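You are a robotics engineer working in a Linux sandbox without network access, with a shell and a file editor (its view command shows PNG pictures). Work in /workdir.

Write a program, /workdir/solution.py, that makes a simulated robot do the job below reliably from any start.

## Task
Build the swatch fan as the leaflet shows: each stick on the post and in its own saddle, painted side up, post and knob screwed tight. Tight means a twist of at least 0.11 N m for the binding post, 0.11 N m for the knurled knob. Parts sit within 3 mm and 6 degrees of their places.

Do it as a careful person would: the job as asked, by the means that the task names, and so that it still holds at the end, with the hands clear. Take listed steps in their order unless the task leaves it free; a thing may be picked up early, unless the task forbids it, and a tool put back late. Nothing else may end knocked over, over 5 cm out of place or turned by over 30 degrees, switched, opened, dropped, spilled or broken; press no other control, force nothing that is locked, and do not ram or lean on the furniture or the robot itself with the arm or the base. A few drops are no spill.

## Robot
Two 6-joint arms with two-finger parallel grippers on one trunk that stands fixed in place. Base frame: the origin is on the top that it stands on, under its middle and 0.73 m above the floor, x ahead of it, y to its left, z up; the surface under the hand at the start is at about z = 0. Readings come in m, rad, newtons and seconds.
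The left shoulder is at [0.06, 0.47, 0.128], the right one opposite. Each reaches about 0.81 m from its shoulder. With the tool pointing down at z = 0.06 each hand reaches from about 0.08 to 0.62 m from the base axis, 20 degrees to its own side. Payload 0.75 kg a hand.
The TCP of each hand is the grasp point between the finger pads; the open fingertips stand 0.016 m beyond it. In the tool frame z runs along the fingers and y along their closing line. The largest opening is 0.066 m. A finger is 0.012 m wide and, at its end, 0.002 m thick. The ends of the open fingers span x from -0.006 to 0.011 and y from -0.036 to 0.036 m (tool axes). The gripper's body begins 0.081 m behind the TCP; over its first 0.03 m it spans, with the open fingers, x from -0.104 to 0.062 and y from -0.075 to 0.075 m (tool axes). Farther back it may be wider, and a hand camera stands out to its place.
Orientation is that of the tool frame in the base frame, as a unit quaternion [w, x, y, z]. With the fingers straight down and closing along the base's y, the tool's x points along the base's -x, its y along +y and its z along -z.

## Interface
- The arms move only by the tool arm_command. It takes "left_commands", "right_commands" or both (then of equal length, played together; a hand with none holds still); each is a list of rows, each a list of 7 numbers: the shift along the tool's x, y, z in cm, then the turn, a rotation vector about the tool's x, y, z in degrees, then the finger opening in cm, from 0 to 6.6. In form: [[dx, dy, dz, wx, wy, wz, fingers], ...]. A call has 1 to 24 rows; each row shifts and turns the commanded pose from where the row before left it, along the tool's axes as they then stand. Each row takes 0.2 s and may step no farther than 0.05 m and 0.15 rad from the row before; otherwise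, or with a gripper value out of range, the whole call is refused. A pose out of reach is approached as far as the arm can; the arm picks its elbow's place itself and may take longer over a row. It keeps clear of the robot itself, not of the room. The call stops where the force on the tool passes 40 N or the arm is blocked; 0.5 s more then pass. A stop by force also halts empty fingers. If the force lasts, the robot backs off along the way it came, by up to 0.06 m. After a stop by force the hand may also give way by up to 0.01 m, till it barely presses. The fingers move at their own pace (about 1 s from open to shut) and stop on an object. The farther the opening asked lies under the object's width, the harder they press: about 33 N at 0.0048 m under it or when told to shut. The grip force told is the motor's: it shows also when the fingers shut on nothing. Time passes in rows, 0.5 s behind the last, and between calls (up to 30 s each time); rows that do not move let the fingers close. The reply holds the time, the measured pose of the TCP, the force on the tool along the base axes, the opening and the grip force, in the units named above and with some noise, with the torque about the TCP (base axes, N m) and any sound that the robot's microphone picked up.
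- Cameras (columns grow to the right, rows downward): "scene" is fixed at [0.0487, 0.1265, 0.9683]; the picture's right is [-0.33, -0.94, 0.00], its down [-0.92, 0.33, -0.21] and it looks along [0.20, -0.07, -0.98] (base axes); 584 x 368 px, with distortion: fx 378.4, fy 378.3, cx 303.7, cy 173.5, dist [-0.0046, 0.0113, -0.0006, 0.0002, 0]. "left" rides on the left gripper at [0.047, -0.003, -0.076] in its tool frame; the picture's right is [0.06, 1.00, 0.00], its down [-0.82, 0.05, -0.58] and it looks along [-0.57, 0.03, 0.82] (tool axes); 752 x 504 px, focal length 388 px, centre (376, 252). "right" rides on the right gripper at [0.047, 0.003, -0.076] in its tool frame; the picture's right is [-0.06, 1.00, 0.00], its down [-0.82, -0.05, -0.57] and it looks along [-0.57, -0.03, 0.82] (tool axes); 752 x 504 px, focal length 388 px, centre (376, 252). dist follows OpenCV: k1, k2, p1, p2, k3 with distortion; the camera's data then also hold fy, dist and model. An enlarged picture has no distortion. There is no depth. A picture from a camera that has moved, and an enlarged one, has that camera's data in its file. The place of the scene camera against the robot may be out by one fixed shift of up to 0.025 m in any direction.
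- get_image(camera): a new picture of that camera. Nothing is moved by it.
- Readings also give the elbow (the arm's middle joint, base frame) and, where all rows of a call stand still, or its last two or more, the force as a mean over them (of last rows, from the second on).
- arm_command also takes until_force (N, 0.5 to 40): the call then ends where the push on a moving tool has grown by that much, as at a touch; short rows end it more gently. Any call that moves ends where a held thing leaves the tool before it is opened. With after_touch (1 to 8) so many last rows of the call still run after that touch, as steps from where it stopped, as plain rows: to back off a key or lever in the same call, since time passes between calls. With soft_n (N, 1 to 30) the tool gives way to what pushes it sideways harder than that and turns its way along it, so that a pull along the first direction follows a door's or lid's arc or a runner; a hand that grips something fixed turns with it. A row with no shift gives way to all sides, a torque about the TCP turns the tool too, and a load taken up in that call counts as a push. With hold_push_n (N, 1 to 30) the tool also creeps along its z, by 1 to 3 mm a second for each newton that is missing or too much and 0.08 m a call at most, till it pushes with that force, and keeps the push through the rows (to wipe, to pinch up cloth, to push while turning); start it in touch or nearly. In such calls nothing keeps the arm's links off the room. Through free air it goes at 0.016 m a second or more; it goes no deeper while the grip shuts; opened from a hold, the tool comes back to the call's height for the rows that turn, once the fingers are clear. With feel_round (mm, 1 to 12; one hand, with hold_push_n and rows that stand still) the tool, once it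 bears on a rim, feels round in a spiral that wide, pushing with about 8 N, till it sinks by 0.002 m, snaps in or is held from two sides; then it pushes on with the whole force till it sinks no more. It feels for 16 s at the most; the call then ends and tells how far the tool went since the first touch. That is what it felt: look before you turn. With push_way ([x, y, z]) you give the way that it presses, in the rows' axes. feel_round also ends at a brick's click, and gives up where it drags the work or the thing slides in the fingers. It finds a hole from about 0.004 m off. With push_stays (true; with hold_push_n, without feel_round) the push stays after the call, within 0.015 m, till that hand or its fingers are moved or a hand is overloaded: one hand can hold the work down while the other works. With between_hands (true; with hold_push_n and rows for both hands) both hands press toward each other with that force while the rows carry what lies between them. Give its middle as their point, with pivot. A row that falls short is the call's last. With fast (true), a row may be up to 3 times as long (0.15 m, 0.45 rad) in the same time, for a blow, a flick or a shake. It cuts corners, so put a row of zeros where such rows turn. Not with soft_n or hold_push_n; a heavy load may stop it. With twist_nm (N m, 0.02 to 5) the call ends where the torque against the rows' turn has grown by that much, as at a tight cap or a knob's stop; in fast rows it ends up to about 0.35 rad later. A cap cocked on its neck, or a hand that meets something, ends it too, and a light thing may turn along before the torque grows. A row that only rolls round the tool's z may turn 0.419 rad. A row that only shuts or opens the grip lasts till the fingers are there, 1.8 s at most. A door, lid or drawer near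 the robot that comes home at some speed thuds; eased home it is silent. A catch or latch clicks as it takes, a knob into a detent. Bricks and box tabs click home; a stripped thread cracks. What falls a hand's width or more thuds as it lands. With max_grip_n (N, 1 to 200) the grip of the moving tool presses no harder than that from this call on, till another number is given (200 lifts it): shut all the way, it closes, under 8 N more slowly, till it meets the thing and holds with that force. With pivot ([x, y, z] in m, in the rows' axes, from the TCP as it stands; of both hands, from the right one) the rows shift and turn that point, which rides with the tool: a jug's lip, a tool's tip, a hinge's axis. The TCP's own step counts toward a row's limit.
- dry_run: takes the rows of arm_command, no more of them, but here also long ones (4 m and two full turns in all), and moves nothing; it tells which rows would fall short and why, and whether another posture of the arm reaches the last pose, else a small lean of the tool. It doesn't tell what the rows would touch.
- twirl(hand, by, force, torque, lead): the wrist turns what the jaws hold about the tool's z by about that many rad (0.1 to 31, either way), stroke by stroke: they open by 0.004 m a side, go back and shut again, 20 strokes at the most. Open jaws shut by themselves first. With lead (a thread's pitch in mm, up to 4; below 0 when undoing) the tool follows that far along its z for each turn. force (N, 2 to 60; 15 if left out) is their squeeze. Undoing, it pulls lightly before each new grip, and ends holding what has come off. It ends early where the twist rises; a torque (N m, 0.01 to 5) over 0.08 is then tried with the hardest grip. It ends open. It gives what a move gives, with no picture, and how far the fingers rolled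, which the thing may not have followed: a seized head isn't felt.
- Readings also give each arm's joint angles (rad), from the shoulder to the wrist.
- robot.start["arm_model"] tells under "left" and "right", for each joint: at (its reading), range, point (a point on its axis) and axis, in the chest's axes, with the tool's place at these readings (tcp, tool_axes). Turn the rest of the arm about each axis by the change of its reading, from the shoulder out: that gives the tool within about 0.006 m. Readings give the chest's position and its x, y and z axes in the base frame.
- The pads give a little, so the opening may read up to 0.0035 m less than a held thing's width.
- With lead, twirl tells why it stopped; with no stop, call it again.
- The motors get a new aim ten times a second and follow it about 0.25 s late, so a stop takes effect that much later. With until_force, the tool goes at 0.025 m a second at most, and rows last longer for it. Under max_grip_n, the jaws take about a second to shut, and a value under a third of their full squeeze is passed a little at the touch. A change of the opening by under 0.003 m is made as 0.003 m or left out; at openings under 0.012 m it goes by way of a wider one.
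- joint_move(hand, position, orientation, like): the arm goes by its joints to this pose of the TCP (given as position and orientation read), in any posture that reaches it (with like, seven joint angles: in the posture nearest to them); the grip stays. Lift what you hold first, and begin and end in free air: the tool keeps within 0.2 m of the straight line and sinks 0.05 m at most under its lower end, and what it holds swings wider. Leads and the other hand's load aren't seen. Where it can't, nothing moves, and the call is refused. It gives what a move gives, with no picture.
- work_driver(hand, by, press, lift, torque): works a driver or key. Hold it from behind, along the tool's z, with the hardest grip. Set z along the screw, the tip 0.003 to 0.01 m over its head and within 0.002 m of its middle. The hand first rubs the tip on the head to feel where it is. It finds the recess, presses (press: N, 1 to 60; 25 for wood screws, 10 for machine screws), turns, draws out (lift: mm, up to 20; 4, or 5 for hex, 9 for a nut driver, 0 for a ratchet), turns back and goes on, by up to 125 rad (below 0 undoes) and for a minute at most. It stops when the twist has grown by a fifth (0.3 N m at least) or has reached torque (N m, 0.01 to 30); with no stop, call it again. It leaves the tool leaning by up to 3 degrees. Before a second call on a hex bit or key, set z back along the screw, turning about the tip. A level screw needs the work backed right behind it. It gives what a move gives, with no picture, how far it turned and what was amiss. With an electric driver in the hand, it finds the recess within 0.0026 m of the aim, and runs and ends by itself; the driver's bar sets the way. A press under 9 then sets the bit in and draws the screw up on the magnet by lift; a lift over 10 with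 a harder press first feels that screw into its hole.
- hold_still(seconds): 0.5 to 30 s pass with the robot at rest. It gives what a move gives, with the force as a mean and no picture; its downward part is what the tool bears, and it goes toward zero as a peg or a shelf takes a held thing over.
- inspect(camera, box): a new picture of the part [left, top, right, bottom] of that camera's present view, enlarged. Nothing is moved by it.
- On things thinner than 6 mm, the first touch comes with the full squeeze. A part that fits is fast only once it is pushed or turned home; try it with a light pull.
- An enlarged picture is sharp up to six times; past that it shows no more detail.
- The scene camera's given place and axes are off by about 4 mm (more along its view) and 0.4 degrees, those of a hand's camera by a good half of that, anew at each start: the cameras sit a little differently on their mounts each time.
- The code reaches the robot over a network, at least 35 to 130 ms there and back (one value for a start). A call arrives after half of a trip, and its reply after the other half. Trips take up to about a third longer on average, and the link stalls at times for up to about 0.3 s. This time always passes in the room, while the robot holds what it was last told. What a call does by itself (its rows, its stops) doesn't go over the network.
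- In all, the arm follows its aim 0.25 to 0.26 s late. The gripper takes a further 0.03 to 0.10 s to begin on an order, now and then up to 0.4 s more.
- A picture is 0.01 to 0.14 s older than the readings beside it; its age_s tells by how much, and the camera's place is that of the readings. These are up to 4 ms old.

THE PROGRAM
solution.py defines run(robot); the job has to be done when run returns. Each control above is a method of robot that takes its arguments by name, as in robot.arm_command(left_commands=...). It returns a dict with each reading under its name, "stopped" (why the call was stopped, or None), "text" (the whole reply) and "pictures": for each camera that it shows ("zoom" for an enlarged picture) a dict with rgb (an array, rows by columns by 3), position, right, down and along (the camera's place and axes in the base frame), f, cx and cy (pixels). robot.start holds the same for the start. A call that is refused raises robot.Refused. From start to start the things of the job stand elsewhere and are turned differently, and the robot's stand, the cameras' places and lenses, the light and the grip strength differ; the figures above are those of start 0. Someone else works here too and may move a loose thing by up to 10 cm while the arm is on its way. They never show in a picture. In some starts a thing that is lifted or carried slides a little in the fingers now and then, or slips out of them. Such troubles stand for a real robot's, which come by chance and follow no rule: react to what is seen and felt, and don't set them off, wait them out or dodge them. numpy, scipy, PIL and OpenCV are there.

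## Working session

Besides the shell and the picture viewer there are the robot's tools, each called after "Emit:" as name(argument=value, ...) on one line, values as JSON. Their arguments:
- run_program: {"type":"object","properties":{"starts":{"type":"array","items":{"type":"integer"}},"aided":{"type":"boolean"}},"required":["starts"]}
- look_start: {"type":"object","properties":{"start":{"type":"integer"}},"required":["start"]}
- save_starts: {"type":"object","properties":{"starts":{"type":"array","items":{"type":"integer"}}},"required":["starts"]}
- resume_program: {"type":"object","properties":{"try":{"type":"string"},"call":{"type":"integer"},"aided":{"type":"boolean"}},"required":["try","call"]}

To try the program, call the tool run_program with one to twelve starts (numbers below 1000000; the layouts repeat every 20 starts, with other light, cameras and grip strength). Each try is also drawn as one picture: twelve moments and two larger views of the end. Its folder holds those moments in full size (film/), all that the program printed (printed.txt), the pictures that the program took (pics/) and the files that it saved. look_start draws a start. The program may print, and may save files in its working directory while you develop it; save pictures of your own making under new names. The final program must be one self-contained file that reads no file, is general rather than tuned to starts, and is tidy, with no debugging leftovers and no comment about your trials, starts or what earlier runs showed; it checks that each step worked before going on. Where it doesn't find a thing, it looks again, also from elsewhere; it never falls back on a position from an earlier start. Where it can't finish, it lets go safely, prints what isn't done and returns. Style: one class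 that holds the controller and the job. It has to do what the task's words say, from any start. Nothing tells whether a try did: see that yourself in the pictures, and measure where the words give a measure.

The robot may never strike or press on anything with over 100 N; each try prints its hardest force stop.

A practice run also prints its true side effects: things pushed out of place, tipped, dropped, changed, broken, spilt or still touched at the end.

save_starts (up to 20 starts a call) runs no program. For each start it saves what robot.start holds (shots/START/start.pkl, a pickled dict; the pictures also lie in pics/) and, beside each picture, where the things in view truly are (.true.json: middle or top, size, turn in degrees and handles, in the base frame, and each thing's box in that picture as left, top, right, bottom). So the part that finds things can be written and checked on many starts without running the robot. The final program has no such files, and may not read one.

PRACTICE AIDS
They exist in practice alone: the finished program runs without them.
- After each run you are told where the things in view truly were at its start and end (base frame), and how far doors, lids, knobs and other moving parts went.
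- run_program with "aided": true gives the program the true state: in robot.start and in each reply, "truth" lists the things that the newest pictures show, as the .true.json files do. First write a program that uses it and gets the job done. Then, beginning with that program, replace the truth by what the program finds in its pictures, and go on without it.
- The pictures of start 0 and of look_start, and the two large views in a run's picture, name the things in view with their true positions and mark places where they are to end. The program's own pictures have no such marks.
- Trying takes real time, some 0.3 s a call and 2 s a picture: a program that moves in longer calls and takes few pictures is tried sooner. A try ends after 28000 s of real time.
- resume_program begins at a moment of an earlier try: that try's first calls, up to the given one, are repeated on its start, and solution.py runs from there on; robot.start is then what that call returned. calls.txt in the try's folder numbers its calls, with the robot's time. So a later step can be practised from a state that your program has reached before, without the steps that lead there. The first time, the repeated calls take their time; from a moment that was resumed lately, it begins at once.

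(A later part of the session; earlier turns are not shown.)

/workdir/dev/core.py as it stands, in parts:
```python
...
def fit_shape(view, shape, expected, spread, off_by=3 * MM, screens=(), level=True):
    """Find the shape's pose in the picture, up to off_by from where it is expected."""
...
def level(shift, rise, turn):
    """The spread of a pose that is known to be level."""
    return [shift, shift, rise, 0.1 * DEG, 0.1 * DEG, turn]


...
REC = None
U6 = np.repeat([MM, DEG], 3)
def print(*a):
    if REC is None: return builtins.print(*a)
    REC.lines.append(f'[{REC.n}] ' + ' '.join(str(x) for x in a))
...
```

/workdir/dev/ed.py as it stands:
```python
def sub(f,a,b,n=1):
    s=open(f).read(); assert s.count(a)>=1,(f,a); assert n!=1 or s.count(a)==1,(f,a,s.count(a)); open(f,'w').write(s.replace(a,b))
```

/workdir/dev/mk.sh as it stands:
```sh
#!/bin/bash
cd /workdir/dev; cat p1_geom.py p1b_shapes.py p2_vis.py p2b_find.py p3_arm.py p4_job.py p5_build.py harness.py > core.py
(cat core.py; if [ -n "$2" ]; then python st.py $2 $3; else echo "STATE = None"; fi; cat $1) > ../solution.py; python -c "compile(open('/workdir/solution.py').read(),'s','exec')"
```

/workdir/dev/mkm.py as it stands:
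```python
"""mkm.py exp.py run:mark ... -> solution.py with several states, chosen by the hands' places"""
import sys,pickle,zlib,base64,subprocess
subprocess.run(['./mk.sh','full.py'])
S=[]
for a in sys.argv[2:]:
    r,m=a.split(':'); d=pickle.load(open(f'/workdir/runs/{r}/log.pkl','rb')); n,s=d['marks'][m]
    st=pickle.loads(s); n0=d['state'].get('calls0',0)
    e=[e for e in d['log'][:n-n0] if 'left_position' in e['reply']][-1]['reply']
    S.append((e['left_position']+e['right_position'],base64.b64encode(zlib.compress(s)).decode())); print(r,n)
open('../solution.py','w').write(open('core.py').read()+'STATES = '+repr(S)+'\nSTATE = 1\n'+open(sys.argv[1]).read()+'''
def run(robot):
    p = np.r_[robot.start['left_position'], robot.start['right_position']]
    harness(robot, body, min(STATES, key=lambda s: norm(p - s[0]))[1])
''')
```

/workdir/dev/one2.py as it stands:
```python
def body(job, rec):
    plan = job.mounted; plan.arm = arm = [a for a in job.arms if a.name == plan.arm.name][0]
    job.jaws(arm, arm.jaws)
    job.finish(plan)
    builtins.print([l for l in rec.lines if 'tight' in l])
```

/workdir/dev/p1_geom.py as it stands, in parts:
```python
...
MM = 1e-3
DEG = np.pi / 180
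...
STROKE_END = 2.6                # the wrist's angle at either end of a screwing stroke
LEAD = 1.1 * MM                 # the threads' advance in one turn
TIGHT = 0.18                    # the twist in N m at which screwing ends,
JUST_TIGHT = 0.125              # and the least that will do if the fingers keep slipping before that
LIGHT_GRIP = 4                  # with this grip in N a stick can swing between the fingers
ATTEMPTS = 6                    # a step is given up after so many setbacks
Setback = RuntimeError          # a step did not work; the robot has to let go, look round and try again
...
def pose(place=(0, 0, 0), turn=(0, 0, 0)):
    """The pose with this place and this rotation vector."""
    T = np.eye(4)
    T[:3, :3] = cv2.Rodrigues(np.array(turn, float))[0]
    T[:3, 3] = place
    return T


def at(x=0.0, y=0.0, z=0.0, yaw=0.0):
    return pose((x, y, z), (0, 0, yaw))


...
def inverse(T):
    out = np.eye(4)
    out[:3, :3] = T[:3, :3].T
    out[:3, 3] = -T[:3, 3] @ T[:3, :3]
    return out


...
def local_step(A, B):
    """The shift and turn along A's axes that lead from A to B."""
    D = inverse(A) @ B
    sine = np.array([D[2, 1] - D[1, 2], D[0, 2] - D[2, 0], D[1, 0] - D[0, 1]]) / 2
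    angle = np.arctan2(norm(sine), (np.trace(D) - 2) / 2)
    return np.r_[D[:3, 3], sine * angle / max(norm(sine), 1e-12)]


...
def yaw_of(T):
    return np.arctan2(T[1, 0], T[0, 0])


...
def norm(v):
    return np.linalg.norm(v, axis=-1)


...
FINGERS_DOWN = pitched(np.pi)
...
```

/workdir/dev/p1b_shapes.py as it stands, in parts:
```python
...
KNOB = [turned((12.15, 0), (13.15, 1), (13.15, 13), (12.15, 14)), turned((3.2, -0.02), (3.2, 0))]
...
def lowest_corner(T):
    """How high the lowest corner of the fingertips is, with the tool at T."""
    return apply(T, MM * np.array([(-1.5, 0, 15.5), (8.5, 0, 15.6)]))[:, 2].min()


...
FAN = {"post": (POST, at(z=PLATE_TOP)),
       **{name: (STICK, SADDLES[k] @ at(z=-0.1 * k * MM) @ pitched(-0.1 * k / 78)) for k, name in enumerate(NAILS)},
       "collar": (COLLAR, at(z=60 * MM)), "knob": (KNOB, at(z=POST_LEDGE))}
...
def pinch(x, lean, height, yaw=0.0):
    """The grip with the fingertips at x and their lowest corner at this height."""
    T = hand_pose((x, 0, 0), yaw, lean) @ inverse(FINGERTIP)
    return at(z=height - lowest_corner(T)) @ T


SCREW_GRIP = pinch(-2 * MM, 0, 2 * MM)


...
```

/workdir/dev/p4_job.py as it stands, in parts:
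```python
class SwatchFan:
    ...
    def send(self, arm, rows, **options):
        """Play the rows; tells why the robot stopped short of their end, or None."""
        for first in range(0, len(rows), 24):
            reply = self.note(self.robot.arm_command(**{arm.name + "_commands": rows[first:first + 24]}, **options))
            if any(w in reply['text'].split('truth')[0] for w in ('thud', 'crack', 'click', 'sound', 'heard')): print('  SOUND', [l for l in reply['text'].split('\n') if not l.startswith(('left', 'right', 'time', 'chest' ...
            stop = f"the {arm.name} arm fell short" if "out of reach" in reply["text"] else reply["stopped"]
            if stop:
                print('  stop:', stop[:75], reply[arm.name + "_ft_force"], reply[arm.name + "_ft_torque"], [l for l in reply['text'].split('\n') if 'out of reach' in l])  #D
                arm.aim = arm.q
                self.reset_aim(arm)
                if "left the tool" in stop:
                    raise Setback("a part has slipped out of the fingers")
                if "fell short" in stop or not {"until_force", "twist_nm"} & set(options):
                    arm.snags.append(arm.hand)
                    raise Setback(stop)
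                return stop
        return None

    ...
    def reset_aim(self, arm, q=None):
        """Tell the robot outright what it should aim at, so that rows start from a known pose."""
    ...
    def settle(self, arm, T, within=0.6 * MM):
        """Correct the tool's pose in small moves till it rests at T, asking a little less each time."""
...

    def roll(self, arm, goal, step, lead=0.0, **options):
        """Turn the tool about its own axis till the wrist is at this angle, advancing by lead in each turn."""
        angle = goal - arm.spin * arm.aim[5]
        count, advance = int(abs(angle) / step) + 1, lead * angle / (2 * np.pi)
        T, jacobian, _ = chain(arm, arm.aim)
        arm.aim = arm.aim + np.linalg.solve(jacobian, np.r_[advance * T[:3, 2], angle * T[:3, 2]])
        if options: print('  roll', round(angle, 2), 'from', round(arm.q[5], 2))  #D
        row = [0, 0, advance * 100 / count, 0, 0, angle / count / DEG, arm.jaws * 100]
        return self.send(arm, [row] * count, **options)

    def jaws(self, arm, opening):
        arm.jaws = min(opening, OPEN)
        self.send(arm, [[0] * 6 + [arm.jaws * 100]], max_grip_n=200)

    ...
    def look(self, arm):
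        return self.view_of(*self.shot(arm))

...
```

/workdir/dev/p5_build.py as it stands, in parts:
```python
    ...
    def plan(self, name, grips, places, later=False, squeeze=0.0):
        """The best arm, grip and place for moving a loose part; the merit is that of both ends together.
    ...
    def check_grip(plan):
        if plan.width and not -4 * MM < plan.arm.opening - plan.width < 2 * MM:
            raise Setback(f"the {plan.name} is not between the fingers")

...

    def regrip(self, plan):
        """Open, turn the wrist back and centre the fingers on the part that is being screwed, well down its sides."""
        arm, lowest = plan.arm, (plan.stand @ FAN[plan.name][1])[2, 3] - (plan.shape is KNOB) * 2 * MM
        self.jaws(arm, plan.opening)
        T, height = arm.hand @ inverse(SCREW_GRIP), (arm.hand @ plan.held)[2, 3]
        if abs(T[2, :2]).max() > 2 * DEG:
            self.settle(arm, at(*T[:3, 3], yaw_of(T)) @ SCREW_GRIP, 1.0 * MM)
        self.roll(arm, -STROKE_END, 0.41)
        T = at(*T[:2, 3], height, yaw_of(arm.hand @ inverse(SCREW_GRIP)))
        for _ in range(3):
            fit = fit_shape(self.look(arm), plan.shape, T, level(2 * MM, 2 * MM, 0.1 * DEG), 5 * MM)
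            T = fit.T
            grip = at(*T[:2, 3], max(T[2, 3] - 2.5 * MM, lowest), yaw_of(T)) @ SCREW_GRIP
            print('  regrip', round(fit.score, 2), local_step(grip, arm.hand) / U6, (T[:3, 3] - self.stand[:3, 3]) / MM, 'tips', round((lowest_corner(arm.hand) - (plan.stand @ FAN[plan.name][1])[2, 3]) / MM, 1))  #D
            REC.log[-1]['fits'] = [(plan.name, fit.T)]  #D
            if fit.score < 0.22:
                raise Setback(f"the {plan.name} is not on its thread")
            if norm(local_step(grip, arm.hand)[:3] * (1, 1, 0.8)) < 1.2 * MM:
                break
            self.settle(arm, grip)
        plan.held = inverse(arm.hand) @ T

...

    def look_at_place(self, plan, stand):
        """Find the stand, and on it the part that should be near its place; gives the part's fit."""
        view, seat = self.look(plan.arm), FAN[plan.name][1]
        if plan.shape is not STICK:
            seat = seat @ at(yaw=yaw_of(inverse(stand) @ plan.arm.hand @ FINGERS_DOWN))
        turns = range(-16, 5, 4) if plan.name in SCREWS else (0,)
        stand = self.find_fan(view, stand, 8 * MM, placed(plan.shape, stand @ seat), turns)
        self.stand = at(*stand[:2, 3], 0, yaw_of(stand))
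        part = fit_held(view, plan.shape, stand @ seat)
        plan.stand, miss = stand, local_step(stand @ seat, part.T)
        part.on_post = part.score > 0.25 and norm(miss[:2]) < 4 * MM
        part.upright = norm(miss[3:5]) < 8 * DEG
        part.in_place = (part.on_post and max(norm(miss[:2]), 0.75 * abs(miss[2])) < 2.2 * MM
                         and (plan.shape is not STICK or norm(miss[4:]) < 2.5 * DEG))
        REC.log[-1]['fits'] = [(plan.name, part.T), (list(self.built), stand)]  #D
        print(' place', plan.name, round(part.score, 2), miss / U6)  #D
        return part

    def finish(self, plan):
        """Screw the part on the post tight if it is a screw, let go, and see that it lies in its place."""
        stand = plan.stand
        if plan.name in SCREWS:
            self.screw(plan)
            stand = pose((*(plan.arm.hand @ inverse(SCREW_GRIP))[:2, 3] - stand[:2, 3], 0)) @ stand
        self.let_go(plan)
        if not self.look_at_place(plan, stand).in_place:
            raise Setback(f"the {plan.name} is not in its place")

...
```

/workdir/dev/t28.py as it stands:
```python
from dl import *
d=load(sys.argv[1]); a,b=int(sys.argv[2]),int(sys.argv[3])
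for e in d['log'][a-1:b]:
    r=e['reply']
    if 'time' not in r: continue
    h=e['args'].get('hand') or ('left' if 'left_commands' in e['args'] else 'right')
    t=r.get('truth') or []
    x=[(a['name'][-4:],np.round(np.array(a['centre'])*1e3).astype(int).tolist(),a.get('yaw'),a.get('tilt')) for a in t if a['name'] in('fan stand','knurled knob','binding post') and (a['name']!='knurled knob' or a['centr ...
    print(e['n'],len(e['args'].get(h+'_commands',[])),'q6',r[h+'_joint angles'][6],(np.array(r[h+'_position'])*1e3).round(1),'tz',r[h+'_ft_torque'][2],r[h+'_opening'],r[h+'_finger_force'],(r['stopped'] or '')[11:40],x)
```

```bash
cd /workdir/dev; python - <<'E'
import re
from ed import sub
f='p5_build.py'
s=open(f).read()
a=s.index('    def regrip(self, plan):'); b=s.index('    def look_at_place(')
s=s[:a]+'''    def regrip(self, plan, grip):
        """Open, turn the wrist back and bring the fingers to this grip, well down the part that is being screwed."""
        arm, lowest = plan.arm, (plan.stand @ FAN[plan.name][1])[2, 3] - (plan.shape is KNOB) * 2 * MM
        self.jaws(arm, plan.opening)
        T, place = arm.hand @ inverse(grip), (arm.hand @ plan.held)[:3, 3]
        if abs(T[2, :2]).max() > 2 * DEG:
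            self.settle(arm, at(*T[:3, 3], yaw_of(T)) @ grip, 1.0 * MM)
        self.roll(arm, -STROKE_END - arm.spin * arm.aim[5], 0.41)
        T = at(*place, yaw_of(arm.hand @ FINGERS_DOWN))
        for _ in range(3):
            fit = fit_shape(self.look(arm), plan.shape, T, level(2 * MM, 2 * MM, 0.1 * DEG), 5 * MM)
            T = fit.T
            goal = at(*T[:2, 3], max(T[2, 3] - 2.5 * MM, lowest), yaw_of(T)) @ grip
            print('  regrip', round(fit.score, 2), local_step(goal, arm.hand) / U6, (T[:3, 3] - self.stand[:3, 3]) / MM, 'tips', round((lowest_corner(arm.hand) - (plan.stand @ FAN[plan.name][1])[2, 3]) / MM, 1))  #D
            REC.log[-1]['fits'] = [(plan.name, fit.T)]  #D
            if fit.score < 0.22:
                raise Setback(f"the {plan.name} is not on its thread")
            if norm(local_step(goal, arm.hand)[:3] * (1, 1, 0.8)) < 1.2 * MM:
                break
            self.settle(arm, goal)
        plan.held = inverse(arm.hand) @ T

    def stroke(self, arm, step, count, enough=np.inf):
        """Turn on by so many steps, or till the wrist's torque is enough or the fingers begin to creep off the part.

        Gives the torque after each step."""
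        twists, openings = [], []
        for _ in range(count):
            self.roll(arm, step, 0.15, LEAD)
            twists.append(arm.twist)
            openings.append(arm.opening)
            if sum(twists[-3:]) / 3 > enough or arm.opening < max(openings) - 0.45 * MM:
                break
        print('  stroke', step, len(twists), np.round(twists[-14:], 2), np.array(openings[-4:]) / MM)  #D
        return np.array(twists)

    def screw(self, plan):
        """Turn the part down in strokes of the wrist, and from its seat on in small steps till it is tight.

        Where the fingers slip first, they try new grips, asking a little less each time."""
        arm, seated, borne = plan.arm, False, []
        self.reset_aim(arm)
        self.regrip(plan, SCREW_GRIP)
        friction = self.stroke(arm, 0.05, 21)[1:].mean()
        print('  friction', round(friction, 3))  #D
        for _ in range(26):
            grip, step, count, enough = (FIRM_GRIP, 0.05, 12, TIGHT) if seated else (SCREW_GRIP, 0.14, 37, SEATED)
            self.regrip(plan, grip)
            self.jaws(arm, 0)
            self.check_grip(plan)
            twists = self.stroke(arm, step, count, friction + enough) - friction
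            reached = twists[-3:].sum() / 3 > enough
            if seated and len(twists) >= 6 and twists[-8:].mean() > SEATED:
                borne.append(twists[-8:].mean())
            if seated: print('  tight' if reached else '  not tight', np.round(twists, 2), np.round(borne, 3))  #D
            if seated and reached or borne and max(borne) > max(TIGHT - 0.012 * len(borne), JUST_TIGHT):
                return
            seated = twists[-8:].mean() > SEATED if seated else reached
        raise Setback(f"the {plan.name} does not get tight")

'''+s[b:]
open(f,'w').write(s)
sub(f,'''            stand = pose((*(plan.arm.hand @ inverse(SCREW_GRIP))[:2, 3] - stand[:2, 3], 0)) @ stand
''','''            stand = pose((*(plan.arm.hand @ plan.held)[:2, 3] - stand[:2, 3], 0)) @ stand
''')
f='p4_job.py'
sub(f,'''    def roll(self, arm, goal, step, lead=0.0, **options):
        """Turn the tool about its own axis till the wrist is at this angle, advancing by lead in each turn."""
        angle = goal - arm.spin * arm.aim[5]
''','''    def roll(self, arm, angle, step, lead=0.0):
        """Turn the tool about its own axis, by at most step in a row, advancing by lead in each turn."""
''')
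sub(f,'''        if options: print('  roll', round(angle, 2), 'from', round(arm.q[5], 2))  #D
''','')
sub(f,'''        return self.send(arm, [row] * count, **options)
''','''        self.send(arm, [row] * count)
''')
sub(f,'''not {"until_force", "twist_nm"} & set(options):''','''"until_force" not in options:''')
f='p1_geom.py'
sub(f,'''TIGHT = 0.18                    # the twist in N m at which screwing ends,
JUST_TIGHT = 0.125              # and the least that will do if the fingers keep slipping before that
''','''SEATED = 0.08                   # the twist in N m that shows a screw to have met its seat,
TIGHT = 0.18                    # that at which screwing ends,
JUST_TIGHT = 0.115              # and the least that will do if the fingers keep slipping before that
''')
f='p1b_shapes.py'
sub(f,'''SCREW_GRIP = pinch(-2 * MM, 0, 2 * MM)
''','''SCREW_GRIP = pinch(-2 * MM, 0, 2 * MM)          # the part's axis on that of the wrist
FIRM_GRIP = pinch(0.5 * MM, 0, 2 * MM)          # the part's axis in the middle of the pads
''')
E
grep -n "self.roll\|twist_nm\|turn_on\|run_down" p[1-5]_{geom,vis,arm,job,build}.py 2>/dev/null
python mkm.py one2.py 055_start1006:post_on 055_start1004:post_on 055_start1006:knob_on 055_start1000:post_on 055_start1009:post_on 055_start1008:post_on 055_start1005:knob_on
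```

```text
p5_build.py:425:        self.roll(arm, -STROKE_END - arm.spin * arm.aim[5], 0.41)
p5_build.py:446:            self.roll(arm, step, 0.15, LEAD)
055_start1006 155
055_start1004 163
055_start1006 881
055_start1000 158
055_start1009 185
055_start1008 160
055_start1005 788
```

Emit:
resume_program(try="055_start1006", call=155, aided=true)

```text
start 1006: the program ran to its end; ended at 566 s after 335 calls; force stops 0; side effects: none; picture: runs/063_start1006/film.png
truly, at the start (base frame, m): swatch stick middle [0.201, -0.225, 0.018], turned -80.0 degrees; swatch stick middle [0.211, 0.254, 0.018], turned 90.0 degrees; swatch stick middle [0.305, -0.207, 0.018], turned -80.0 degrees; swatch stick middle [0.106, 0.253, 0.018], turned 90.0 degrees; swatch stick middle [0.13, -0.237, 0.018], turned -82.0 degrees; swatch stick middle [0.245, 0.255, 0.018], turned 91.0 degrees; swatch stick middle [0.234, -0.219, 0.018], turned -82.0 degrees; swatch stick middle [0.14, 0.253, 0.018], turned 91.0 degrees; swatch stick middle [0.166, -0.231, 0.018], turned -81.0 degrees; swatch stick middle [0.279, 0.255, 0.018], turned 92.0 degrees; swatch stick middle [0.174, 0.254, 0.018], turned 92.0 degrees; swatch stick middle [0.269, -0.213, 0.018], turned -81.0 degrees; spacer collar middle [0.334, -0.004, 0.005], turned 18.0 degrees; binding post middle [0.354, 0.344, 0.009], turned -67.0 degrees; knurled knob middle [0.126, -0.11, 0.007], turned -10.0 degrees; leaflet middle [0.533, -0.076, 0.133], turned -85.0 degrees
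truly, at the end (base frame, m): swatch stick middle [0.201, -0.225, 0.018], turned -80.0 degrees; swatch stick middle [0.305, -0.207, 0.018], turned -80.0 degrees; swatch stick middle [0.106, 0.253, 0.018], turned 90.0 degrees; swatch stick middle [0.13, -0.237, 0.018], turned -82.0 degrees; swatch stick middle [0.245, 0.255, 0.018], turned 91.0 degrees; swatch stick middle [0.234, -0.219, 0.018], turned -82.0 degrees; swatch stick middle [0.14, 0.253, 0.018], turned 91.0 degrees; swatch stick middle [0.166, -0.231, 0.018], turned -81.0 degrees; swatch stick middle [0.279, 0.255, 0.018], turned 92.0 degrees; swatch stick middle [0.174, 0.254, 0.018], turned 92.0 degrees; swatch stick middle [0.269, -0.213, 0.018], turned -81.0 degrees; spacer collar middle [0.334, -0.004, 0.005], turned 18.0 degrees; binding post middle [0.194, 0.017, 0.046], turned 63.0 degrees; knurled knob middle [0.126, -0.11, 0.007], turned -10.0 degrees; fan stand middle [0.224, 0.016, 0.032], turned -92.0 degrees; stick rest middle [0.193, 0.252, 0.008], turned -89.0 degrees
['[172]   not tight [-0.    0.01  0.06 -0.04 -0.02 -0.01 -0.04 -0.05  0.03  0.01  0.02  0.02] []', '[233]   not tight [0.12 0.14 0.15 0.17 0.05 0.11 0.14 0.14 0.09 0.08 0.13 0.17] [0.11]', '[254]   not tight [0.12 0.16 0.11 0.14 0.08 0.15 0.04 0.14 0.06 0.13 0.11 0.06] [0.11 0.1 ]', '[274]   not tight [0.17 0.15 0.13 0.09 0.1  0.06 0.11 0.11 0.16 0.05 0.11 0.15] [0.11 0.1  0.1 ]', '[292]   not tight [0.08 0.12 0.13 0.15 0.06 0.1  0.05 0.15 0.13 0.19 0.11 0.16] [0.11 0.1  0.1  0.12]', '[308]   not tight [0.08 0.14 0.13 0.14 0.09 0.11 0.08 0.13 0.11 0.13 0.14 0.16] [0.11 0.1  0.1  0.12 0.12]', '[331]   not tight [0.09 0.1  0.18 0.13 0.09 0.09 0.08 0.17 0.14 0.13 0.11 0.1 ] [0.11 0.1  0.1  0.12 0.12 0.11]']
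built 0 ['red', 'orange', 'yellow', 'green', 'teal', 'blue', 'purple', 'pink', 'brown', 'grey', 'white', 'black'] [] calls 335 cpu 3 MB 208
```

Emit:
resume_program(try="055_start1004", call=163, aided=true)

```text
start 1004: the program ran to its end; ended at 458 s after 230 calls; force stops 0; side effects: none; picture: runs/064_start1004/film.png
truly, at the start (base frame, m): swatch stick middle [0.126, -0.192, 0.018], turned -102.0 degrees; swatch stick middle [0.206, 0.25, 0.018], turned 75.0 degrees; swatch stick middle [0.228, -0.216, 0.018], turned -102.0 degrees; swatch stick middle [0.104, 0.274, 0.018], turned 75.0 degrees; swatch stick middle [0.056, -0.176, 0.018], turned -104.0 degrees; swatch stick middle [0.239, 0.242, 0.018], turned 76.0 degrees; swatch stick middle [0.158, -0.2, 0.018], turned -104.0 degrees; swatch stick middle [0.137, 0.266, 0.018], turned 76.0 degrees; swatch stick middle [0.091, -0.184, 0.018], turned -103.0 degrees; swatch stick middle [0.272, 0.234, 0.018], turned 77.0 degrees; swatch stick middle [0.17, 0.258, 0.018], turned 77.0 degrees; swatch stick middle [0.193, -0.208, 0.018], turned -103.0 degrees; spacer collar middle [0.333, -0.222, 0.005], turned -15.0 degrees; binding post middle [0.442, 0.293, 0.008], turned 151.0 degrees; knurled knob middle [0.357, -0.046, 0.007], turned 59.0 degrees; leaflet middle [0.497, 0.004, 0.133], turned -92.0 degrees
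truly, at the end (base frame, m): swatch stick middle [0.126, -0.192, 0.018], turned -102.0 degrees; swatch stick middle [0.206, 0.25, 0.018], turned 75.0 degrees; swatch stick middle [0.228, -0.216, 0.018], turned -102.0 degrees; swatch stick middle [0.104, 0.274, 0.018], turned 75.0 degrees; swatch stick middle [0.056, -0.176, 0.018], turned -104.0 degrees; swatch stick middle [0.239, 0.242, 0.018], turned 76.0 degrees; swatch stick middle [0.158, -0.2, 0.018], turned -104.0 degrees; swatch stick middle [0.137, 0.266, 0.018], turned 76.0 degrees; swatch stick middle [0.091, -0.184, 0.018], turned -103.0 degrees; swatch stick middle [0.272, 0.234, 0.018], turned 77.0 degrees; swatch stick middle [0.17, 0.258, 0.018], turned 77.0 degrees; swatch stick middle [0.193, -0.208, 0.018], turned -103.0 degrees; spacer collar middle [0.333, -0.222, 0.005], turned -15.0 degrees; binding post middle [0.194, 0.022, 0.046], turned -29.0 degrees; knurled knob middle [0.357, -0.046, 0.007], turned 59.0 degrees; fan stand middle [0.224, 0.019, 0.032], turned -97.0 degrees
['[181]   not tight [-0.05 -0.05 -0.01 -0.   -0.03 -0.02 -0.04 -0.   -0.01 -0.01  0.05 -0.06] []', '[226]   not tight [0.17 0.16 0.15 0.12 0.21 0.18 0.13 0.17 0.16 0.16 0.17 0.21] [0.17]']
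built 0 ['red', 'orange', 'yellow', 'green', 'teal', 'blue', 'purple', 'pink', 'brown', 'grey', 'white', 'black'] [] calls 230 cpu 2 MB 208
```

```bash
cd /workdir/dev; ls -d ../runs/06*; cat ../runs/063_start1006/out.txt | cut -c1-200; echo; cat ../runs/064_start1004/out.txt | cut -c1-200
```

```text
../runs/060_start1006
../runs/061_start1006
../runs/062_start1004
../runs/063_start1006
../runs/064_start1004
[5]   regrip 0.51 [-0.03  0.59 -3.47 -0.12 -0.07 -0.  ] [-0.53 -0.86 15.82] tips 6.3
[8]   regrip 0.52 [-0.43 -0.    1.47  0.03 -0.    0.12] [-0.47 -1.14 16.42] tips 2.0
[10]   regrip 0.55 [-0.24 -0.35 -0.34  0.07 -0.15 -0.16] [-0.59 -1.39 16.19] tips 3.6
[31]   stroke 0.05 21 [0.13 0.18 0.15 0.14 0.15 0.09 0.08 0.15 0.16 0.14 0.12 0.11 0.16 0.09] [39.4 39.4 39.4 39.4]
[31]   friction 0.131
[34]   regrip 0.52 [ 1.92 -1.47 -2.04  0.4   0.59 -0.  ] [-0.84 -1.76 17.76] tips 6.9
[36]   regrip 0.52 [-0.08  0.   -1.04  0.12  0.17 -0.33] [-0.65 -1.73 17.  ] tips 5.1
[74]   stroke 0.14 37 [0.17 0.12 0.15 0.11 0.15 0.15 0.12 0.15 0.13 0.2  0.16 0.1  0.14 0.17] [24.2 24.2 24.2 24.2]
[77]   regrip 0.52 [-1.96  1.17  0.09 -0.31 -0.71 -0.  ] [-0.58 -1.22 15.67] tips 2.5
[82]   regrip 0.49 [-0.12  0.83 -0.81 -0.17  0.12 -0.24] [-0.43 -1.59 15.4 ] tips 3.3
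[120]   stroke 0.14 37 [0.16 0.15 0.13 0.16 0.15 0.14 0.15 0.15 0.11 0.11 0.13 0.16 0.12 0.14] [23.9 23.9 23.9 23.9]
[123]   regrip 0.45 [-0.23  0.06  0.9  -0.19 -0.36 -0.  ] [-0.29 -0.92 13.61] tips 1.0
[153]   stroke 0.14 29 [0.16 0.13 0.12 0.15 0.15 0.13 0.18 0.13 0.22 0.2  0.15 0.21 0.24 0.31] [24.2 24.2 24.2 24.2]
[156]   regrip 0.56 [ 2.49  0.89  1.07 -0.19 -0.03 -0.  ] [-0.09 -1.84 14.  ] tips 0.9
[159]   regrip 0.47 [-0.09  0.33 -0.67 -0.23  0.13 -0.18] [-0.13 -1.8  13.82] tips 2.7
[172]   stroke 0.05 12 [0.13 0.14 0.19 0.09 0.11 0.12 0.09 0.08 0.16 0.14 0.15 0.15] [24.2 24.2 24.2 24.2]
[172]   not tight [-0.    0.01  0.06 -0.04 -0.02 -0.01 -0.04 -0.05  0.03  0.01  0.02  0.02] []
[175]   regrip 0.49 [-1.49 -1.07 -0.24 -0.18  0.34  0.  ] [-0.04 -1.9  13.63] tips 2.3
[180]   regrip 0.46 [ 0.11 -0.07 -0.65 -0.17 -0.19 -0.06] [-0.08 -1.02 13.27] tips 2.6
[211]   stroke 0.14 30 [0.17 0.07 0.07 0.08 0.18 0.16 0.1  0.21 0.2  0.2  0.18 0.19 0.22 0.24] [24.2 24.5 24.5 24.5]
[214]   regrip 0.48 [ 3.52  1.69 -0.09 -0.4   0.04  0.  ] [ 0.06 -1.55 12.49] tips 2.1
[220]   regrip 0.52 [ 0.15  0.71 -0.29 -0.15  0.05  0.11] [-0.14 -1.61 13.15] tips 2.3
[233]   stroke 0.05 12 [0.25 0.27 0.28 0.3  0.18 0.24 0.27 0.27 0.22 0.21 0.26 0.3 ] [24.2 24.2 24.2 24.2]
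[233]   not tight [0.12 0.14 0.15 0.17 0.05 0.11 0.14 0.14 0.09 0.08 0.13 0.17] [0.11]
[236]   regrip 0.52 [-0.45 -1.29 -0.75 -0.06 -0.11  0.  ] [-0.11 -1.19 13.42] tips 2.7
[241]   regrip 0.47 [-0.5  -0.42  0.55  0.1   0.14  0.05] [-0.23 -1.87 13.02] tips 1.5
[254]   stroke 0.05 12 [0.25 0.29 0.24 0.27 0.21 0.28 0.17 0.27 0.19 0.26 0.24 0.19] [24.2 24.2 24.2 24.2]
[254]   not tight [0.12 0.16 0.11 0.14 0.08 0.15 0.04 0.14 0.06 0.13 0.11 0.06] [0.11 0.1 ]
[257]   regrip 0.5 [-1.41 -1.63  0.4   0.04 -0.11  0.  ] [-0.95 -0.78 13.05] tips 1.6
[261]   regrip 0.5 [ 0.14 -0.58 -0.2   0.03  0.04 -0.02] [-1.01 -0.54 13.13] tips 2.2
[274]   stroke 0.05 12 [0.3  0.28 0.26 0.22 0.23 0.19 0.24 0.24 0.29 0.18 0.24 0.28] [24.2 24.2 24.2 24.2]
[274]   not tight [0.17 0.15 0.13 0.09 0.1  0.06 0.11 0.11 0.16 0.05 0.11 0.15] [0.11 0.1  0.1 ]
[277]   regrip 0.51 [-0.06 -1.46 -0.74  0.05  0.19  0.  ] [-1.14 -0.79 13.18] tips 2.8
[279]   regrip 0.52 [-0.77  0.76 -0.3   0.03  0.07 -0.22] [-0.67 -1.66 12.95] tips 2.3
[292]   stroke 0.05 12 [0.21 0.25 0.26 0.28 0.19 0.23 0.18 0.28 0.26 0.32 0.24 0.29] [24.2 24.2 24.2 24.2]
[292]   not tight [0.08 0.12 0.13 0.15 0.06 0.1  0.05 0.15 0.13 0.19 0.11 0.16] [0.11 0.1  0.1  0.12]
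[295]   regrip 0.5 [-0.29  0.19 -0.33  0.08 -0.06  0.  ] [-1.11 -0.89 13.45] tips 2.3
[308]   stroke 0.05 12 [0.21 0.27 0.26 0.27 0.22 0.24 0.21 0.26 0.24 0.26 0.27 0.29] [24.2 24.2 24.2 24.2]
[308]   not tight [0.08 0.14 0.13 0.14 0.09 0.11 0.08 0.13 0.11 0.13 0.14 0.16] [0.11 0.1  0.1  0.12 0.12]
[311]   regrip 0.48 [-0.37  1.14  0.05  0.02 -0.22  0.  ] [-0.93 -0.58 12.85] tips 1.9
[318]   regrip 0.49 [-0.15 -0.36 -0.53 -0.05 -0.06 -0.1 ] [-1.25 -0.25 13.13] tips 2.5
[331]   stroke 0.05 12 [0.22 0.23 0.31 0.26 0.22 0.22 0.21 0.3  0.27 0.26 0.24 0.23] [24.2 24.2 24.2 24.2]
[331]   not tight [0.09 0.1  0.18 0.13 0.09 0.09 0.08 0.17 0.14 0.13 0.11 0.1 ] [0.11 0.1  0.1  0.12 0.12 0.11]
[335]   fan 0.59 1286 [ 0.58  0.01  0.01 -0.12 -0.04 -1.7 ]
[335]  place post 0.57 [-0.38  0.14  0.83 -0.32  0.06  0.09]

[5]   regrip 0.53 [ 1.56 -0.52 -4.38  0.02 -1.11  0.  ] [-0.2  -0.96 15.04] tips 6.6
[8]   regrip 0.56 [-0.46 -0.36  0.89  0.03  0.03  0.12] [-0.3  -1.17 15.8 ] tips 2.3
[29]   stroke 0.05 21 [0.09 0.14 0.11 0.11 0.17 0.14 0.12 0.11 0.13 0.16 0.11 0.14 0.17 0.13] [38.9 38.9 38.9 38.9]
[29]   friction 0.13
[32]   regrip 0.55 [-2.23  0.37  0.19 -0.09 -0.14 -0.  ] [-0.39 -1.06 15.85] tips 3.0
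[37]   regrip 0.55 [ 0.18 -0.51 -0.18  0.09 -0.03 -0.05] [-0.2  -1.16 15.85] tips 3.4
[75]   stroke 0.14 37 [0.12 0.09 0.14 0.14 0.14 0.12 0.1  0.13 0.16 0.14 0.08 0.15 0.13 0.16] [23.8 23.8 23.8 23.8]
[78]   regrip 0.57 [ 0.78 -0.12 -1.39  0.   -0.21 -0.  ] [-0.9   2.43 15.05] tips 3.7
[82]   regrip 0.55 [ 0.62  0.37 -0.65 -0.21  0.01  0.07] [-0.79  2.43 15.  ] tips 3.0
[120]   stroke 0.14 37 [0.1  0.15 0.18 0.15 0.15 0.11 0.13 0.19 0.1  0.14 0.14 0.12 0.15 0.16] [24. 24. 24. 24.]
[123]   regrip 0.58 [ 0.73  0.14 -0.06  0.02 -0.2  -0.  ] [-0.63  6.35 14.25] tips 2.0
[160]   stroke 0.14 36 [0.16 0.13 0.17 0.11 0.11 0.2  0.1  0.15 0.19 0.24 0.18 0.2  0.23 0.23] [23.8 23.8 23.8 23.8]
[163]   regrip 0.58 [ 3.09 -2.35 -0.1   0.11  0.03 -0.  ] [-1.4   6.35 13.31] tips 2.1
[168]   regrip 0.58 [ 0.03  0.81 -0.62 -0.29  0.23 -0.08] [-1.28  5.92 13.39] tips 2.7
[181]   stroke 0.05 12 [0.08 0.08 0.12 0.13 0.1  0.11 0.09 0.13 0.12 0.12 0.18 0.07] [24. 24. 24. 24.]
[181]   not tight [-0.05 -0.05 -0.01 -0.   -0.03 -0.02 -0.04 -0.   -0.01 -0.01  0.05 -0.06] []
[184]   regrip 0.54 [-3.36 -1.81 -0.66 -0.03 -0.1  -0.  ] [-1.46  5.99 13.42] tips 2.6
[186]   regrip 0.56 [-0.49 -0.31 -0.64  0.05  0.03 -0.17] [-1.45  5.9  13.51] tips 2.6
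[206]   stroke 0.14 19 [0.09 0.09 0.09 0.09 0.12 0.13 0.1  0.14 0.1  0.11 0.13 0.14 0.21 0.29] [24. 24. 24. 24.]
[209]   regrip 0.57 [ 4.83 -0.87 -0.33  0.04  0.33 -0.  ] [-1.38  6.08 12.9 ] tips 2.4
[213]   regrip 0.55 [-0.25 -0.17 -0.26  0.07 -0.06  0.07] [-1.27  6.04 12.89] tips 2.3
[226]   stroke 0.05 12 [0.3  0.29 0.28 0.25 0.34 0.31 0.26 0.3  0.29 0.29 0.3  0.34] [24.3 24.  24.  24. ]
[226]   not tight [0.17 0.16 0.15 0.12 0.21 0.18 0.13 0.17 0.16 0.16 0.17 0.21] [0.17]
[230]   fan 0.65 1088 [ 0.2  -0.03  0.    0.01 -0.1  -6.62]
[230]  place post 0.57 [-0.41  0.1   0.55 -0.31  0.11 -0.24]
```

```bash
cd /workdir/dev; python t28.py 063_start1006 200 262 | cut -c1-200; python t28.py 063_start1006 325 333 | cut -c1-200; python t28.py 064_start1004 200 228 | cut -c1-200
```

```text
200 1 q6 -0.059 [195.8  11.6  25.8] tz 0.07 0.0242 21.5  [('post', [195, 14, 46], 116.0, 0), ('tand', [225, 14, 32], -90.0, 0)]
201 1 q6 -0.202 [195.9  11.6  25.8] tz 0.08 0.0242 21.2  [('post', [195, 14, 46], 108.0, 0), ('tand', [225, 14, 32], -90.0, 0)]
202 1 q6 -0.335 [195.9  11.6  25.8] tz 0.18 0.0242 21.3  [('post', [195, 14, 46], 100.0, 0), ('tand', [225, 14, 32], -90.0, 0)]
203 1 q6 -0.476 [196.   11.6  25.8] tz 0.16 0.0242 20.8  [('post', [195, 14, 46], 92.0, 0), ('tand', [225, 14, 32], -90.0, 0)]
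204 1 q6 -0.62 [196.   11.6  25.8] tz 0.1 0.0242 20.9  [('post', [195, 14, 46], 84.0, 0), ('tand', [225, 14, 32], -90.0, 0)]
205 1 q6 -0.757 [196.3  11.5  25.6] tz 0.21 0.0242 20.8  [('post', [195, 14, 46], 76.0, 0), ('tand', [225, 14, 32], -90.0, 0)]
206 1 q6 -0.897 [196.3  11.5  25.6] tz 0.2 0.0242 21.1  [('post', [195, 14, 46], 69.0, 0), ('tand', [225, 14, 32], -90.0, 0)]
207 1 q6 -1.028 [195.7  10.7  25.6] tz 0.2 0.0242 20.7  [('post', [195, 14, 46], 68.0, 0), ('tand', [225, 14, 32], -90.0, 0)]
208 1 q6 -1.178 [195.4  10.6  25.6] tz 0.18 0.0242 21.2  [('post', [195, 14, 46], 67.0, 0), ('tand', [225, 14, 32], -90.0, 0)]
209 1 q6 -1.314 [195.6  10.8  25.7] tz 0.19 0.0245 20.9  [('post', [195, 14, 46], 67.0, 0), ('tand', [225, 14, 32], -90.0, 0)]
210 1 q6 -1.452 [194.8  10.7  25.4] tz 0.22 0.0245 21.2  [('post', [195, 14, 46], 66.0, 0), ('tand', [225, 14, 32], -90.0, 0)]
211 1 q6 -1.592 [195.2  11.1  25.4] tz 0.24 0.0245 21.4  [('post', [195, 14, 46], 65.0, 0), ('tand', [225, 14, 32], -90.0, 0)]
212 1 q6 -1.602 [195.3  11.2  25.5] tz 0.14 0.0394 0.0  [('post', [195, 14, 46], 65.0, 0), ('tand', [225, 14, 32], -90.0, 0)]
213 11 q6 2.588 [194.3  10.9  25.5] tz -0.15 0.0394 0.0  [('post', [195, 14, 46], 65.0, 0), ('tand', [225, 14, 32], -90.0, 0)]
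215 1 q6 2.59 [195.7  12.2  26.8] tz 0.09 0.0394 0.1  [('post', [195, 14, 46], 65.0, 0), ('tand', [225, 14, 32], -90.0, 0)]
216 1 q6 2.587 [196.   12.6  26.4] tz 0.05 0.0394 0.0  [('post', [195, 14, 46], 65.0, 0), ('tand', [225, 14, 32], -90.0, 0)]
217 1 q6 2.587 [196.1  12.3  26.3] tz 0.1 0.0394 0.1  [('post', [195, 14, 46], 65.0, 0), ('tand', [225, 14, 32], -90.0, 0)]
218 1 q6 2.587 [195.9  13.1  25.7] tz 0.13 0.0394 0.2  [('post', [195, 14, 46], 65.0, 0), ('tand', [225, 14, 32], -90.0, 0)]
219 1 q6 2.585 [195.9  13.9  25.8] tz 0.1 0.0394 0.1  [('post', [195, 14, 46], 65.0, 0), ('tand', [225, 14, 32], -90.0, 0)]
221 1 q6 2.585 [196.6  13.9  25.7] tz 0.05 0.0242 21.4  [('post', [195, 14, 46], 65.0, 0), ('tand', [225, 14, 32], -90.0, 0)]
222 1 q6 2.541 [196.7  14.   25.8] tz 0.25 0.0245 21.3  [('post', [195, 14, 46], 65.0, 0), ('tand', [225, 14, 32], -90.0, 0)]
223 1 q6 2.496 [196.9  14.   25.8] tz 0.27 0.0245 21.3  [('post', [195, 14, 46], 65.0, 0), ('tand', [225, 14, 32], -90.0, 0)]
224 1 q6 2.447 [197.   14.   25.8] tz 0.28 0.0245 21.1  [('post', [195, 14, 46], 65.0, 0), ('tand', [225, 14, 32], -90.0, 0)]
225 1 q6 2.395 [197.   13.9  26. ] tz 0.3 0.0242 20.3  [('post', [195, 14, 46], 65.0, 0), ('tand', [225, 14, 32], -90.0, 0)]
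226 1 q6 2.344 [197.1  13.8  26. ] tz 0.18 0.0245 21.0  [('post', [195, 14, 46], 65.0, 0), ('tand', [225, 14, 32], -90.0, 0)]
227 1 q6 2.295 [197.2  13.7  26. ] tz 0.24 0.0245 20.6  [('post', [195, 14, 46], 65.0, 0), ('tand', [225, 14, 32], -90.0, 0)]
228 1 q6 2.244 [197.3  13.6  26.1] tz 0.27 0.0245 20.7  [('post', [195, 14, 46], 65.0, 0), ('tand', [225, 14, 32], -90.0, 0)]
229 1 q6 2.196 [197.4  13.5  26.1] tz 0.27 0.0242 21.2  [('post', [195, 14, 46], 65.0, 0), ('tand', [225, 14, 32], -90.0, 0)]
230 1 q6 2.147 [197.5  13.5  26.1] tz 0.22 0.0242 21.1  [('post', [195, 14, 46], 65.0, 0), ('tand', [225, 14, 32], -90.0, 0)]
231 1 q6 2.091 [197.8  13.5  26.3] tz 0.21 0.0242 21.0  [('post', [195, 14, 46], 65.0, 0), ('tand', [225, 14, 32], -90.0, 0)]
232 1 q6 2.047 [197.9  13.4  26.3] tz 0.26 0.0242 20.7  [('post', [195, 14, 46], 65.0, 0), ('tand', [225, 14, 32], -90.0, 0)]
233 1 q6 1.998 [198.2  13.5  26.4] tz 0.3 0.0242 21.2  [('post', [195, 15, 46], 65.0, 0), ('tand', [225, 14, 32], -90.0, 0)]
234 1 q6 1.995 [198.2  13.5  26.4] tz 0.1 0.0391 0.1  [('post', [195, 14, 46], 65.0, 0), ('tand', [225, 14, 32], -90.0, 0)]
235 2 q6 2.588 [197.9  14.5  26.3] tz -0.09 0.0391 0.1  [('post', [195, 14, 46], 65.0, 0), ('tand', [225, 14, 32], -90.0, 0)]
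237 1 q6 2.595 [197.3  14.1  25.9] tz 0.03 0.0391 0.0  [('post', [195, 14, 46], 65.0, 0), ('tand', [225, 14, 32], -90.0, 0)]
238 1 q6 2.592 [197.5  14.8  24.5] tz 0.17 0.0391 0.0  [('post', [195, 14, 46], 65.0, 0), ('tand', [225, 14, 32], -90.0, 0)]
239 1 q6 2.588 [196.9  15.   26.2] tz 0.04 0.0391 0.0  [('post', [195, 14, 46], 65.0, 0), ('tand', [225, 14, 32], -90.0, 0)]
240 1 q6 2.59 [196.9  14.1  25. ] tz -0.06 0.0391 0.1  [('post', [195, 14, 46], 65.0, 0), ('tand', [225, 14, 32], -90.0, 0)]
242 1 q6 2.592 [196.8  15.   24.8] tz -0.07 0.0242 20.7  [('post', [195, 15, 46], 65.0, 0), ('tand', [225, 14, 32], -90.0, 0)]
243 1 q6 2.559 [197.   15.3  24.9] tz 0.25 0.0242 21.7  [('post', [195, 15, 46], 65.0, 0), ('tand', [225, 14, 32], -90.0, 0)]
244 1 q6 2.506 [197.3  15.4  24.9] tz 0.29 0.0245 21.1  [('post', [195, 15, 46], 65.0, 0), ('tand', [225, 14, 32], -90.0, 0)]
245 1 q6 2.456 [197.5  15.4  24.8] tz 0.24 0.0245 21.2  [('post', [195, 15, 46], 65.0, 0), ('tand', [225, 14, 32], -90.0, 0)]
246 1 q6 2.409 [197.7  15.4  24.8] tz 0.27 0.0245 21.6  [('post', [195, 15, 46], 65.0, 0), ('tand', [225, 14, 32], -90.0, 0)]
247 1 q6 2.358 [197.9  15.3  24.9] tz 0.21 0.0245 20.6  [('post', [195, 15, 46], 65.0, 0), ('tand', [225, 14, 32], -90.0, 0)]
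248 1 q6 2.313 [198.2  15.4  24.9] tz 0.28 0.0245 21.3  [('post', [195, 15, 46], 65.0, 0), ('tand', [225, 14, 32], -90.0, 0)]
249 1 q6 2.255 [198.3  15.3  24.9] tz 0.17 0.0245 21.2  [('post', [195, 15, 46], 65.0, 0), ('tand', [225, 15, 32], -90.0, 0)]
250 1 q6 2.21 [198.4  15.4  25. ] tz 0.27 0.0245 20.8  [('post', [195, 15, 46], 65.0, 0), ('tand', [225, 15, 32], -90.0, 0)]
251 1 q6 2.159 [198.6  15.7  24.9] tz 0.19 0.0242 21.0  [('post', [195, 15, 46], 65.0, 0), ('tand', [225, 15, 32], -90.0, 0)]
252 1 q6 2.11 [198.7  15.8  24.9] tz 0.26 0.0242 21.2  [('post', [195, 15, 46], 64.0, 0), ('tand', [225, 15, 32], -90.0, 0)]
253 1 q6 2.065 [198.9  15.7  25. ] tz 0.24 0.0242 20.9  [('post', [195, 15, 46], 64.0, 0), ('tand', [225, 15, 32], -90.0, 0)]
254 1 q6 2.007 [199.4  16.1  25.4] tz 0.19 0.0242 20.9  [('post', [195, 15, 46], 64.0, 0), ('tand', [225, 15, 32], -91.0, 0)]
255 1 q6 2.0 [198.   15.7  25.2] tz 0.09 0.0394 0.1  [('post', [194, 15, 46], 64.0, 0), ('tand', [224, 15, 32], -91.0, 0)]
256 2 q6 2.592 [197.6  15.9  25.2] tz -0.08 0.0394 0.0  [('post', [194, 15, 46], 64.0, 0), ('tand', [224, 15, 32], -91.0, 0)]
258 1 q6 2.599 [196.1  16.   25.3] tz 0.07 0.0394 0.1  [('post', [194, 15, 46], 64.0, 0), ('tand', [224, 15, 32], -91.0, 0)]
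259 1 q6 2.595 [195.7  15.7  25.6] tz 0.13 0.0394 0.1  [('post', [194, 15, 46], 64.0, 0), ('tand', [224, 15, 32], -91.0, 0)]
260 1 q6 2.595 [196.3  14.6  25.7] tz 0.09 0.0394 0.1  [('post', [194, 15, 46], 64.0, 0), ('tand', [224, 15, 32], -91.0, 0)]
262 1 q6 2.59 [195.6  14.   25.7] tz 0.07 0.0242 21.0  [('post', [194, 15, 46], 64.0, 0), ('tand', [224, 15, 32], -91.0, 0)]
325 1 q6 2.299 [196.   14.3  26.1] tz 0.22 0.0245 21.3  [('post', [194, 16, 46], 64.0, 0), ('tand', [224, 15, 32], -91.0, 0)]
326 1 q6 2.243 [196.4  14.5  26.1] tz 0.21 0.0245 20.8  [('post', [194, 16, 46], 64.0, 0), ('tand', [224, 15, 32], -91.0, 0)]
327 1 q6 2.199 [196.5  14.3  26.1] tz 0.3 0.0245 20.6  [('post', [194, 16, 46], 64.0, 0), ('tand', [224, 15, 32], -91.0, 0)]
328 1 q6 2.152 [196.5  14.2  26.1] tz 0.27 0.0242 21.0  [('post', [194, 16, 46], 64.0, 0), ('tand', [224, 15, 32], -91.0, 0)]
329 1 q6 2.091 [196.8  14.4  26.2] tz 0.26 0.0242 21.6  [('post', [194, 16, 46], 64.0, 0), ('tand', [224, 15, 32], -91.0, 0)]
330 1 q6 2.046 [196.6  14.   26.2] tz 0.24 0.0242 20.9  [('post', [194, 16, 46], 64.0, 0), ('tand', [224, 15, 32], -91.0, 0)]
331 1 q6 1.995 [196.5  15.2  25.9] tz 0.23 0.0242 20.7  [('post', [194, 17, 46], 63.0, 0), ('tand', [224, 16, 32], -92.0, 0)]
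332 1 q6 1.988 [196.5  15.1  25.9] tz 0.11 0.0394 0.1  [('post', [194, 17, 46], 63.0, 0), ('tand', [224, 16, 32], -92.0, 0)]
333 3 q6 1.988 [196.8  14.6  51.7] tz 0.04 0.0394 0.1  [('post', [194, 17, 46], 63.0, 0), ('tand', [224, 16, 32], -92.0, 0)]
200 1 q6 0.791 [198.5  27.5  30.9] tz 0.14 0.024 33.3  [('post', [194, 22, 46], 31.0, 0), ('tand', [224, 19, 32], -97.0, 0)]
201 1 q6 0.651 [198.5  27.4  30.9] tz 0.1 0.024 32.8  [('post', [194, 22, 46], 23.0, 0), ('tand', [224, 19, 32], -97.0, 0)]
202 1 q6 0.508 [198.5  27.4  30.9] tz 0.11 0.024 33.1  [('post', [194, 22, 46], 15.0, 0), ('tand', [224, 19, 32], -97.0, 0)]
203 1 q6 0.374 [198.5  27.4  30.9] tz 0.13 0.024 33.3  [('post', [194, 22, 46], 7.0, 0), ('tand', [224, 19, 32], -97.0, 0)]
204 1 q6 0.23 [198.5  27.4  30.8] tz 0.14 0.024 32.8  [('post', [194, 22, 46], -1.0, 0), ('tand', [224, 19, 32], -97.0, 0)]
205 1 q6 0.101 [198.5  27.4  30.8] tz 0.21 0.024 33.0  [('post', [194, 22, 46], -8.0, 0), ('tand', [224, 19, 32], -97.0, 0)]
206 1 q6 -0.044 [198.6  27.3  30.7] tz 0.29 0.024 33.2  [('post', [194, 22, 46], -17.0, 0), ('tand', [224, 19, 32], -97.0, 0)]
207 1 q6 -0.049 [198.8  25.9  30.6] tz 0.1 0.0392 0.0  [('post', [194, 22, 46], -17.0, 0), ('tand', [224, 19, 32], -97.0, 0)]
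208 7 q6 2.585 [198.7  25.2  30.7] tz -0.07 0.0392 0.2  [('post', [194, 22, 46], -17.0, 0), ('tand', [224, 19, 32], -97.0, 0)]
210 1 q6 2.587 [200.3  29.7  30.2] tz 0.16 0.0392 0.1  [('post', [194, 22, 46], -17.0, 0), ('tand', [224, 19, 32], -97.0, 0)]
211 1 q6 2.583 [200.3  30.6  30.6] tz 0.07 0.0392 0.1  [('post', [194, 22, 46], -17.0, 0), ('tand', [224, 19, 32], -97.0, 0)]
212 1 q6 2.583 [199.2  30.3  30.6] tz -0.01 0.0392 0.0  [('post', [194, 22, 46], -17.0, 0), ('tand', [224, 19, 32], -97.0, 0)]
214 1 q6 2.583 [199.   30.2  30.6] tz -0.07 0.0243 32.4  [('post', [194, 22, 46], -17.0, 0), ('tand', [224, 19, 32], -97.0, 0)]
215 1 q6 2.548 [199.1  30.1  30.6] tz 0.3 0.0243 33.3  [('post', [194, 22, 46], -19.0, 0), ('tand', [224, 19, 32], -97.0, 0)]
216 1 q6 2.498 [199.2  30.1  30.6] tz 0.29 0.0243 33.0  [('post', [194, 22, 46], -22.0, 0), ('tand', [224, 19, 32], -97.0, 0)]
217 1 q6 2.449 [199.3  30.1  30.6] tz 0.28 0.0243 33.3  [('post', [194, 22, 46], -24.0, 0), ('tand', [224, 19, 32], -97.0, 0)]
218 1 q6 2.4 [199.4  30.1  30.6] tz 0.25 0.0243 32.8  [('post', [194, 22, 46], -27.0, 0), ('tand', [224, 19, 32], -97.0, 0)]
219 1 q6 2.351 [199.6  30.1  30.6] tz 0.34 0.0243 33.2  [('post', [194, 22, 46], -29.0, 0), ('tand', [224, 19, 32], -97.0, 0)]
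220 1 q6 2.3 [199.8  30.2  30.8] tz 0.31 0.024 32.9  [('post', [194, 22, 46], -29.0, 0), ('tand', [224, 19, 32], -97.0, 0)]
221 1 q6 2.25 [199.6  29.7  30.6] tz 0.26 0.024 32.8  [('post', [194, 22, 46], -29.0, 0), ('tand', [224, 19, 32], -97.0, 0)]
222 1 q6 2.194 [199.7  29.8  30.6] tz 0.3 0.0243 33.2  [('post', [194, 22, 46], -29.0, 0), ('tand', [224, 19, 32], -97.0, 0)]
223 1 q6 2.142 [199.9  29.8  30.6] tz 0.29 0.0243 33.5  [('post', [194, 22, 46], -29.0, 0), ('tand', [224, 19, 32], -97.0, 0)]
224 1 q6 2.098 [200.   29.8  30.6] tz 0.29 0.024 32.8  [('post', [194, 22, 46], -29.0, 0), ('tand', [224, 19, 32], -97.0, 0)]
225 1 q6 2.044 [200.3  29.7  30.6] tz 0.3 0.024 32.8  [('post', [194, 22, 46], -29.0, 0), ('tand', [224, 19, 32], -97.0, 0)]
226 1 q6 2.002 [200.6  29.9  30.6] tz 0.34 0.024 32.8  [('post', [194, 22, 46], -29.0, 0), ('tand', [224, 19, 32], -97.0, 0)]
227 1 q6 1.986 [199.1  29.7  30.7] tz 0.07 0.0389 0.1  [('post', [194, 22, 46], -29.0, 0), ('tand', [224, 19, 32], -97.0, 0)]
228 3 q6 1.986 [199.1  30.   55.6] tz -0.05 0.0389 0.0  [('post', [194, 22, 46], -29.0, 0), ('tand', [224, 19, 32], -97.0, 0)]
```

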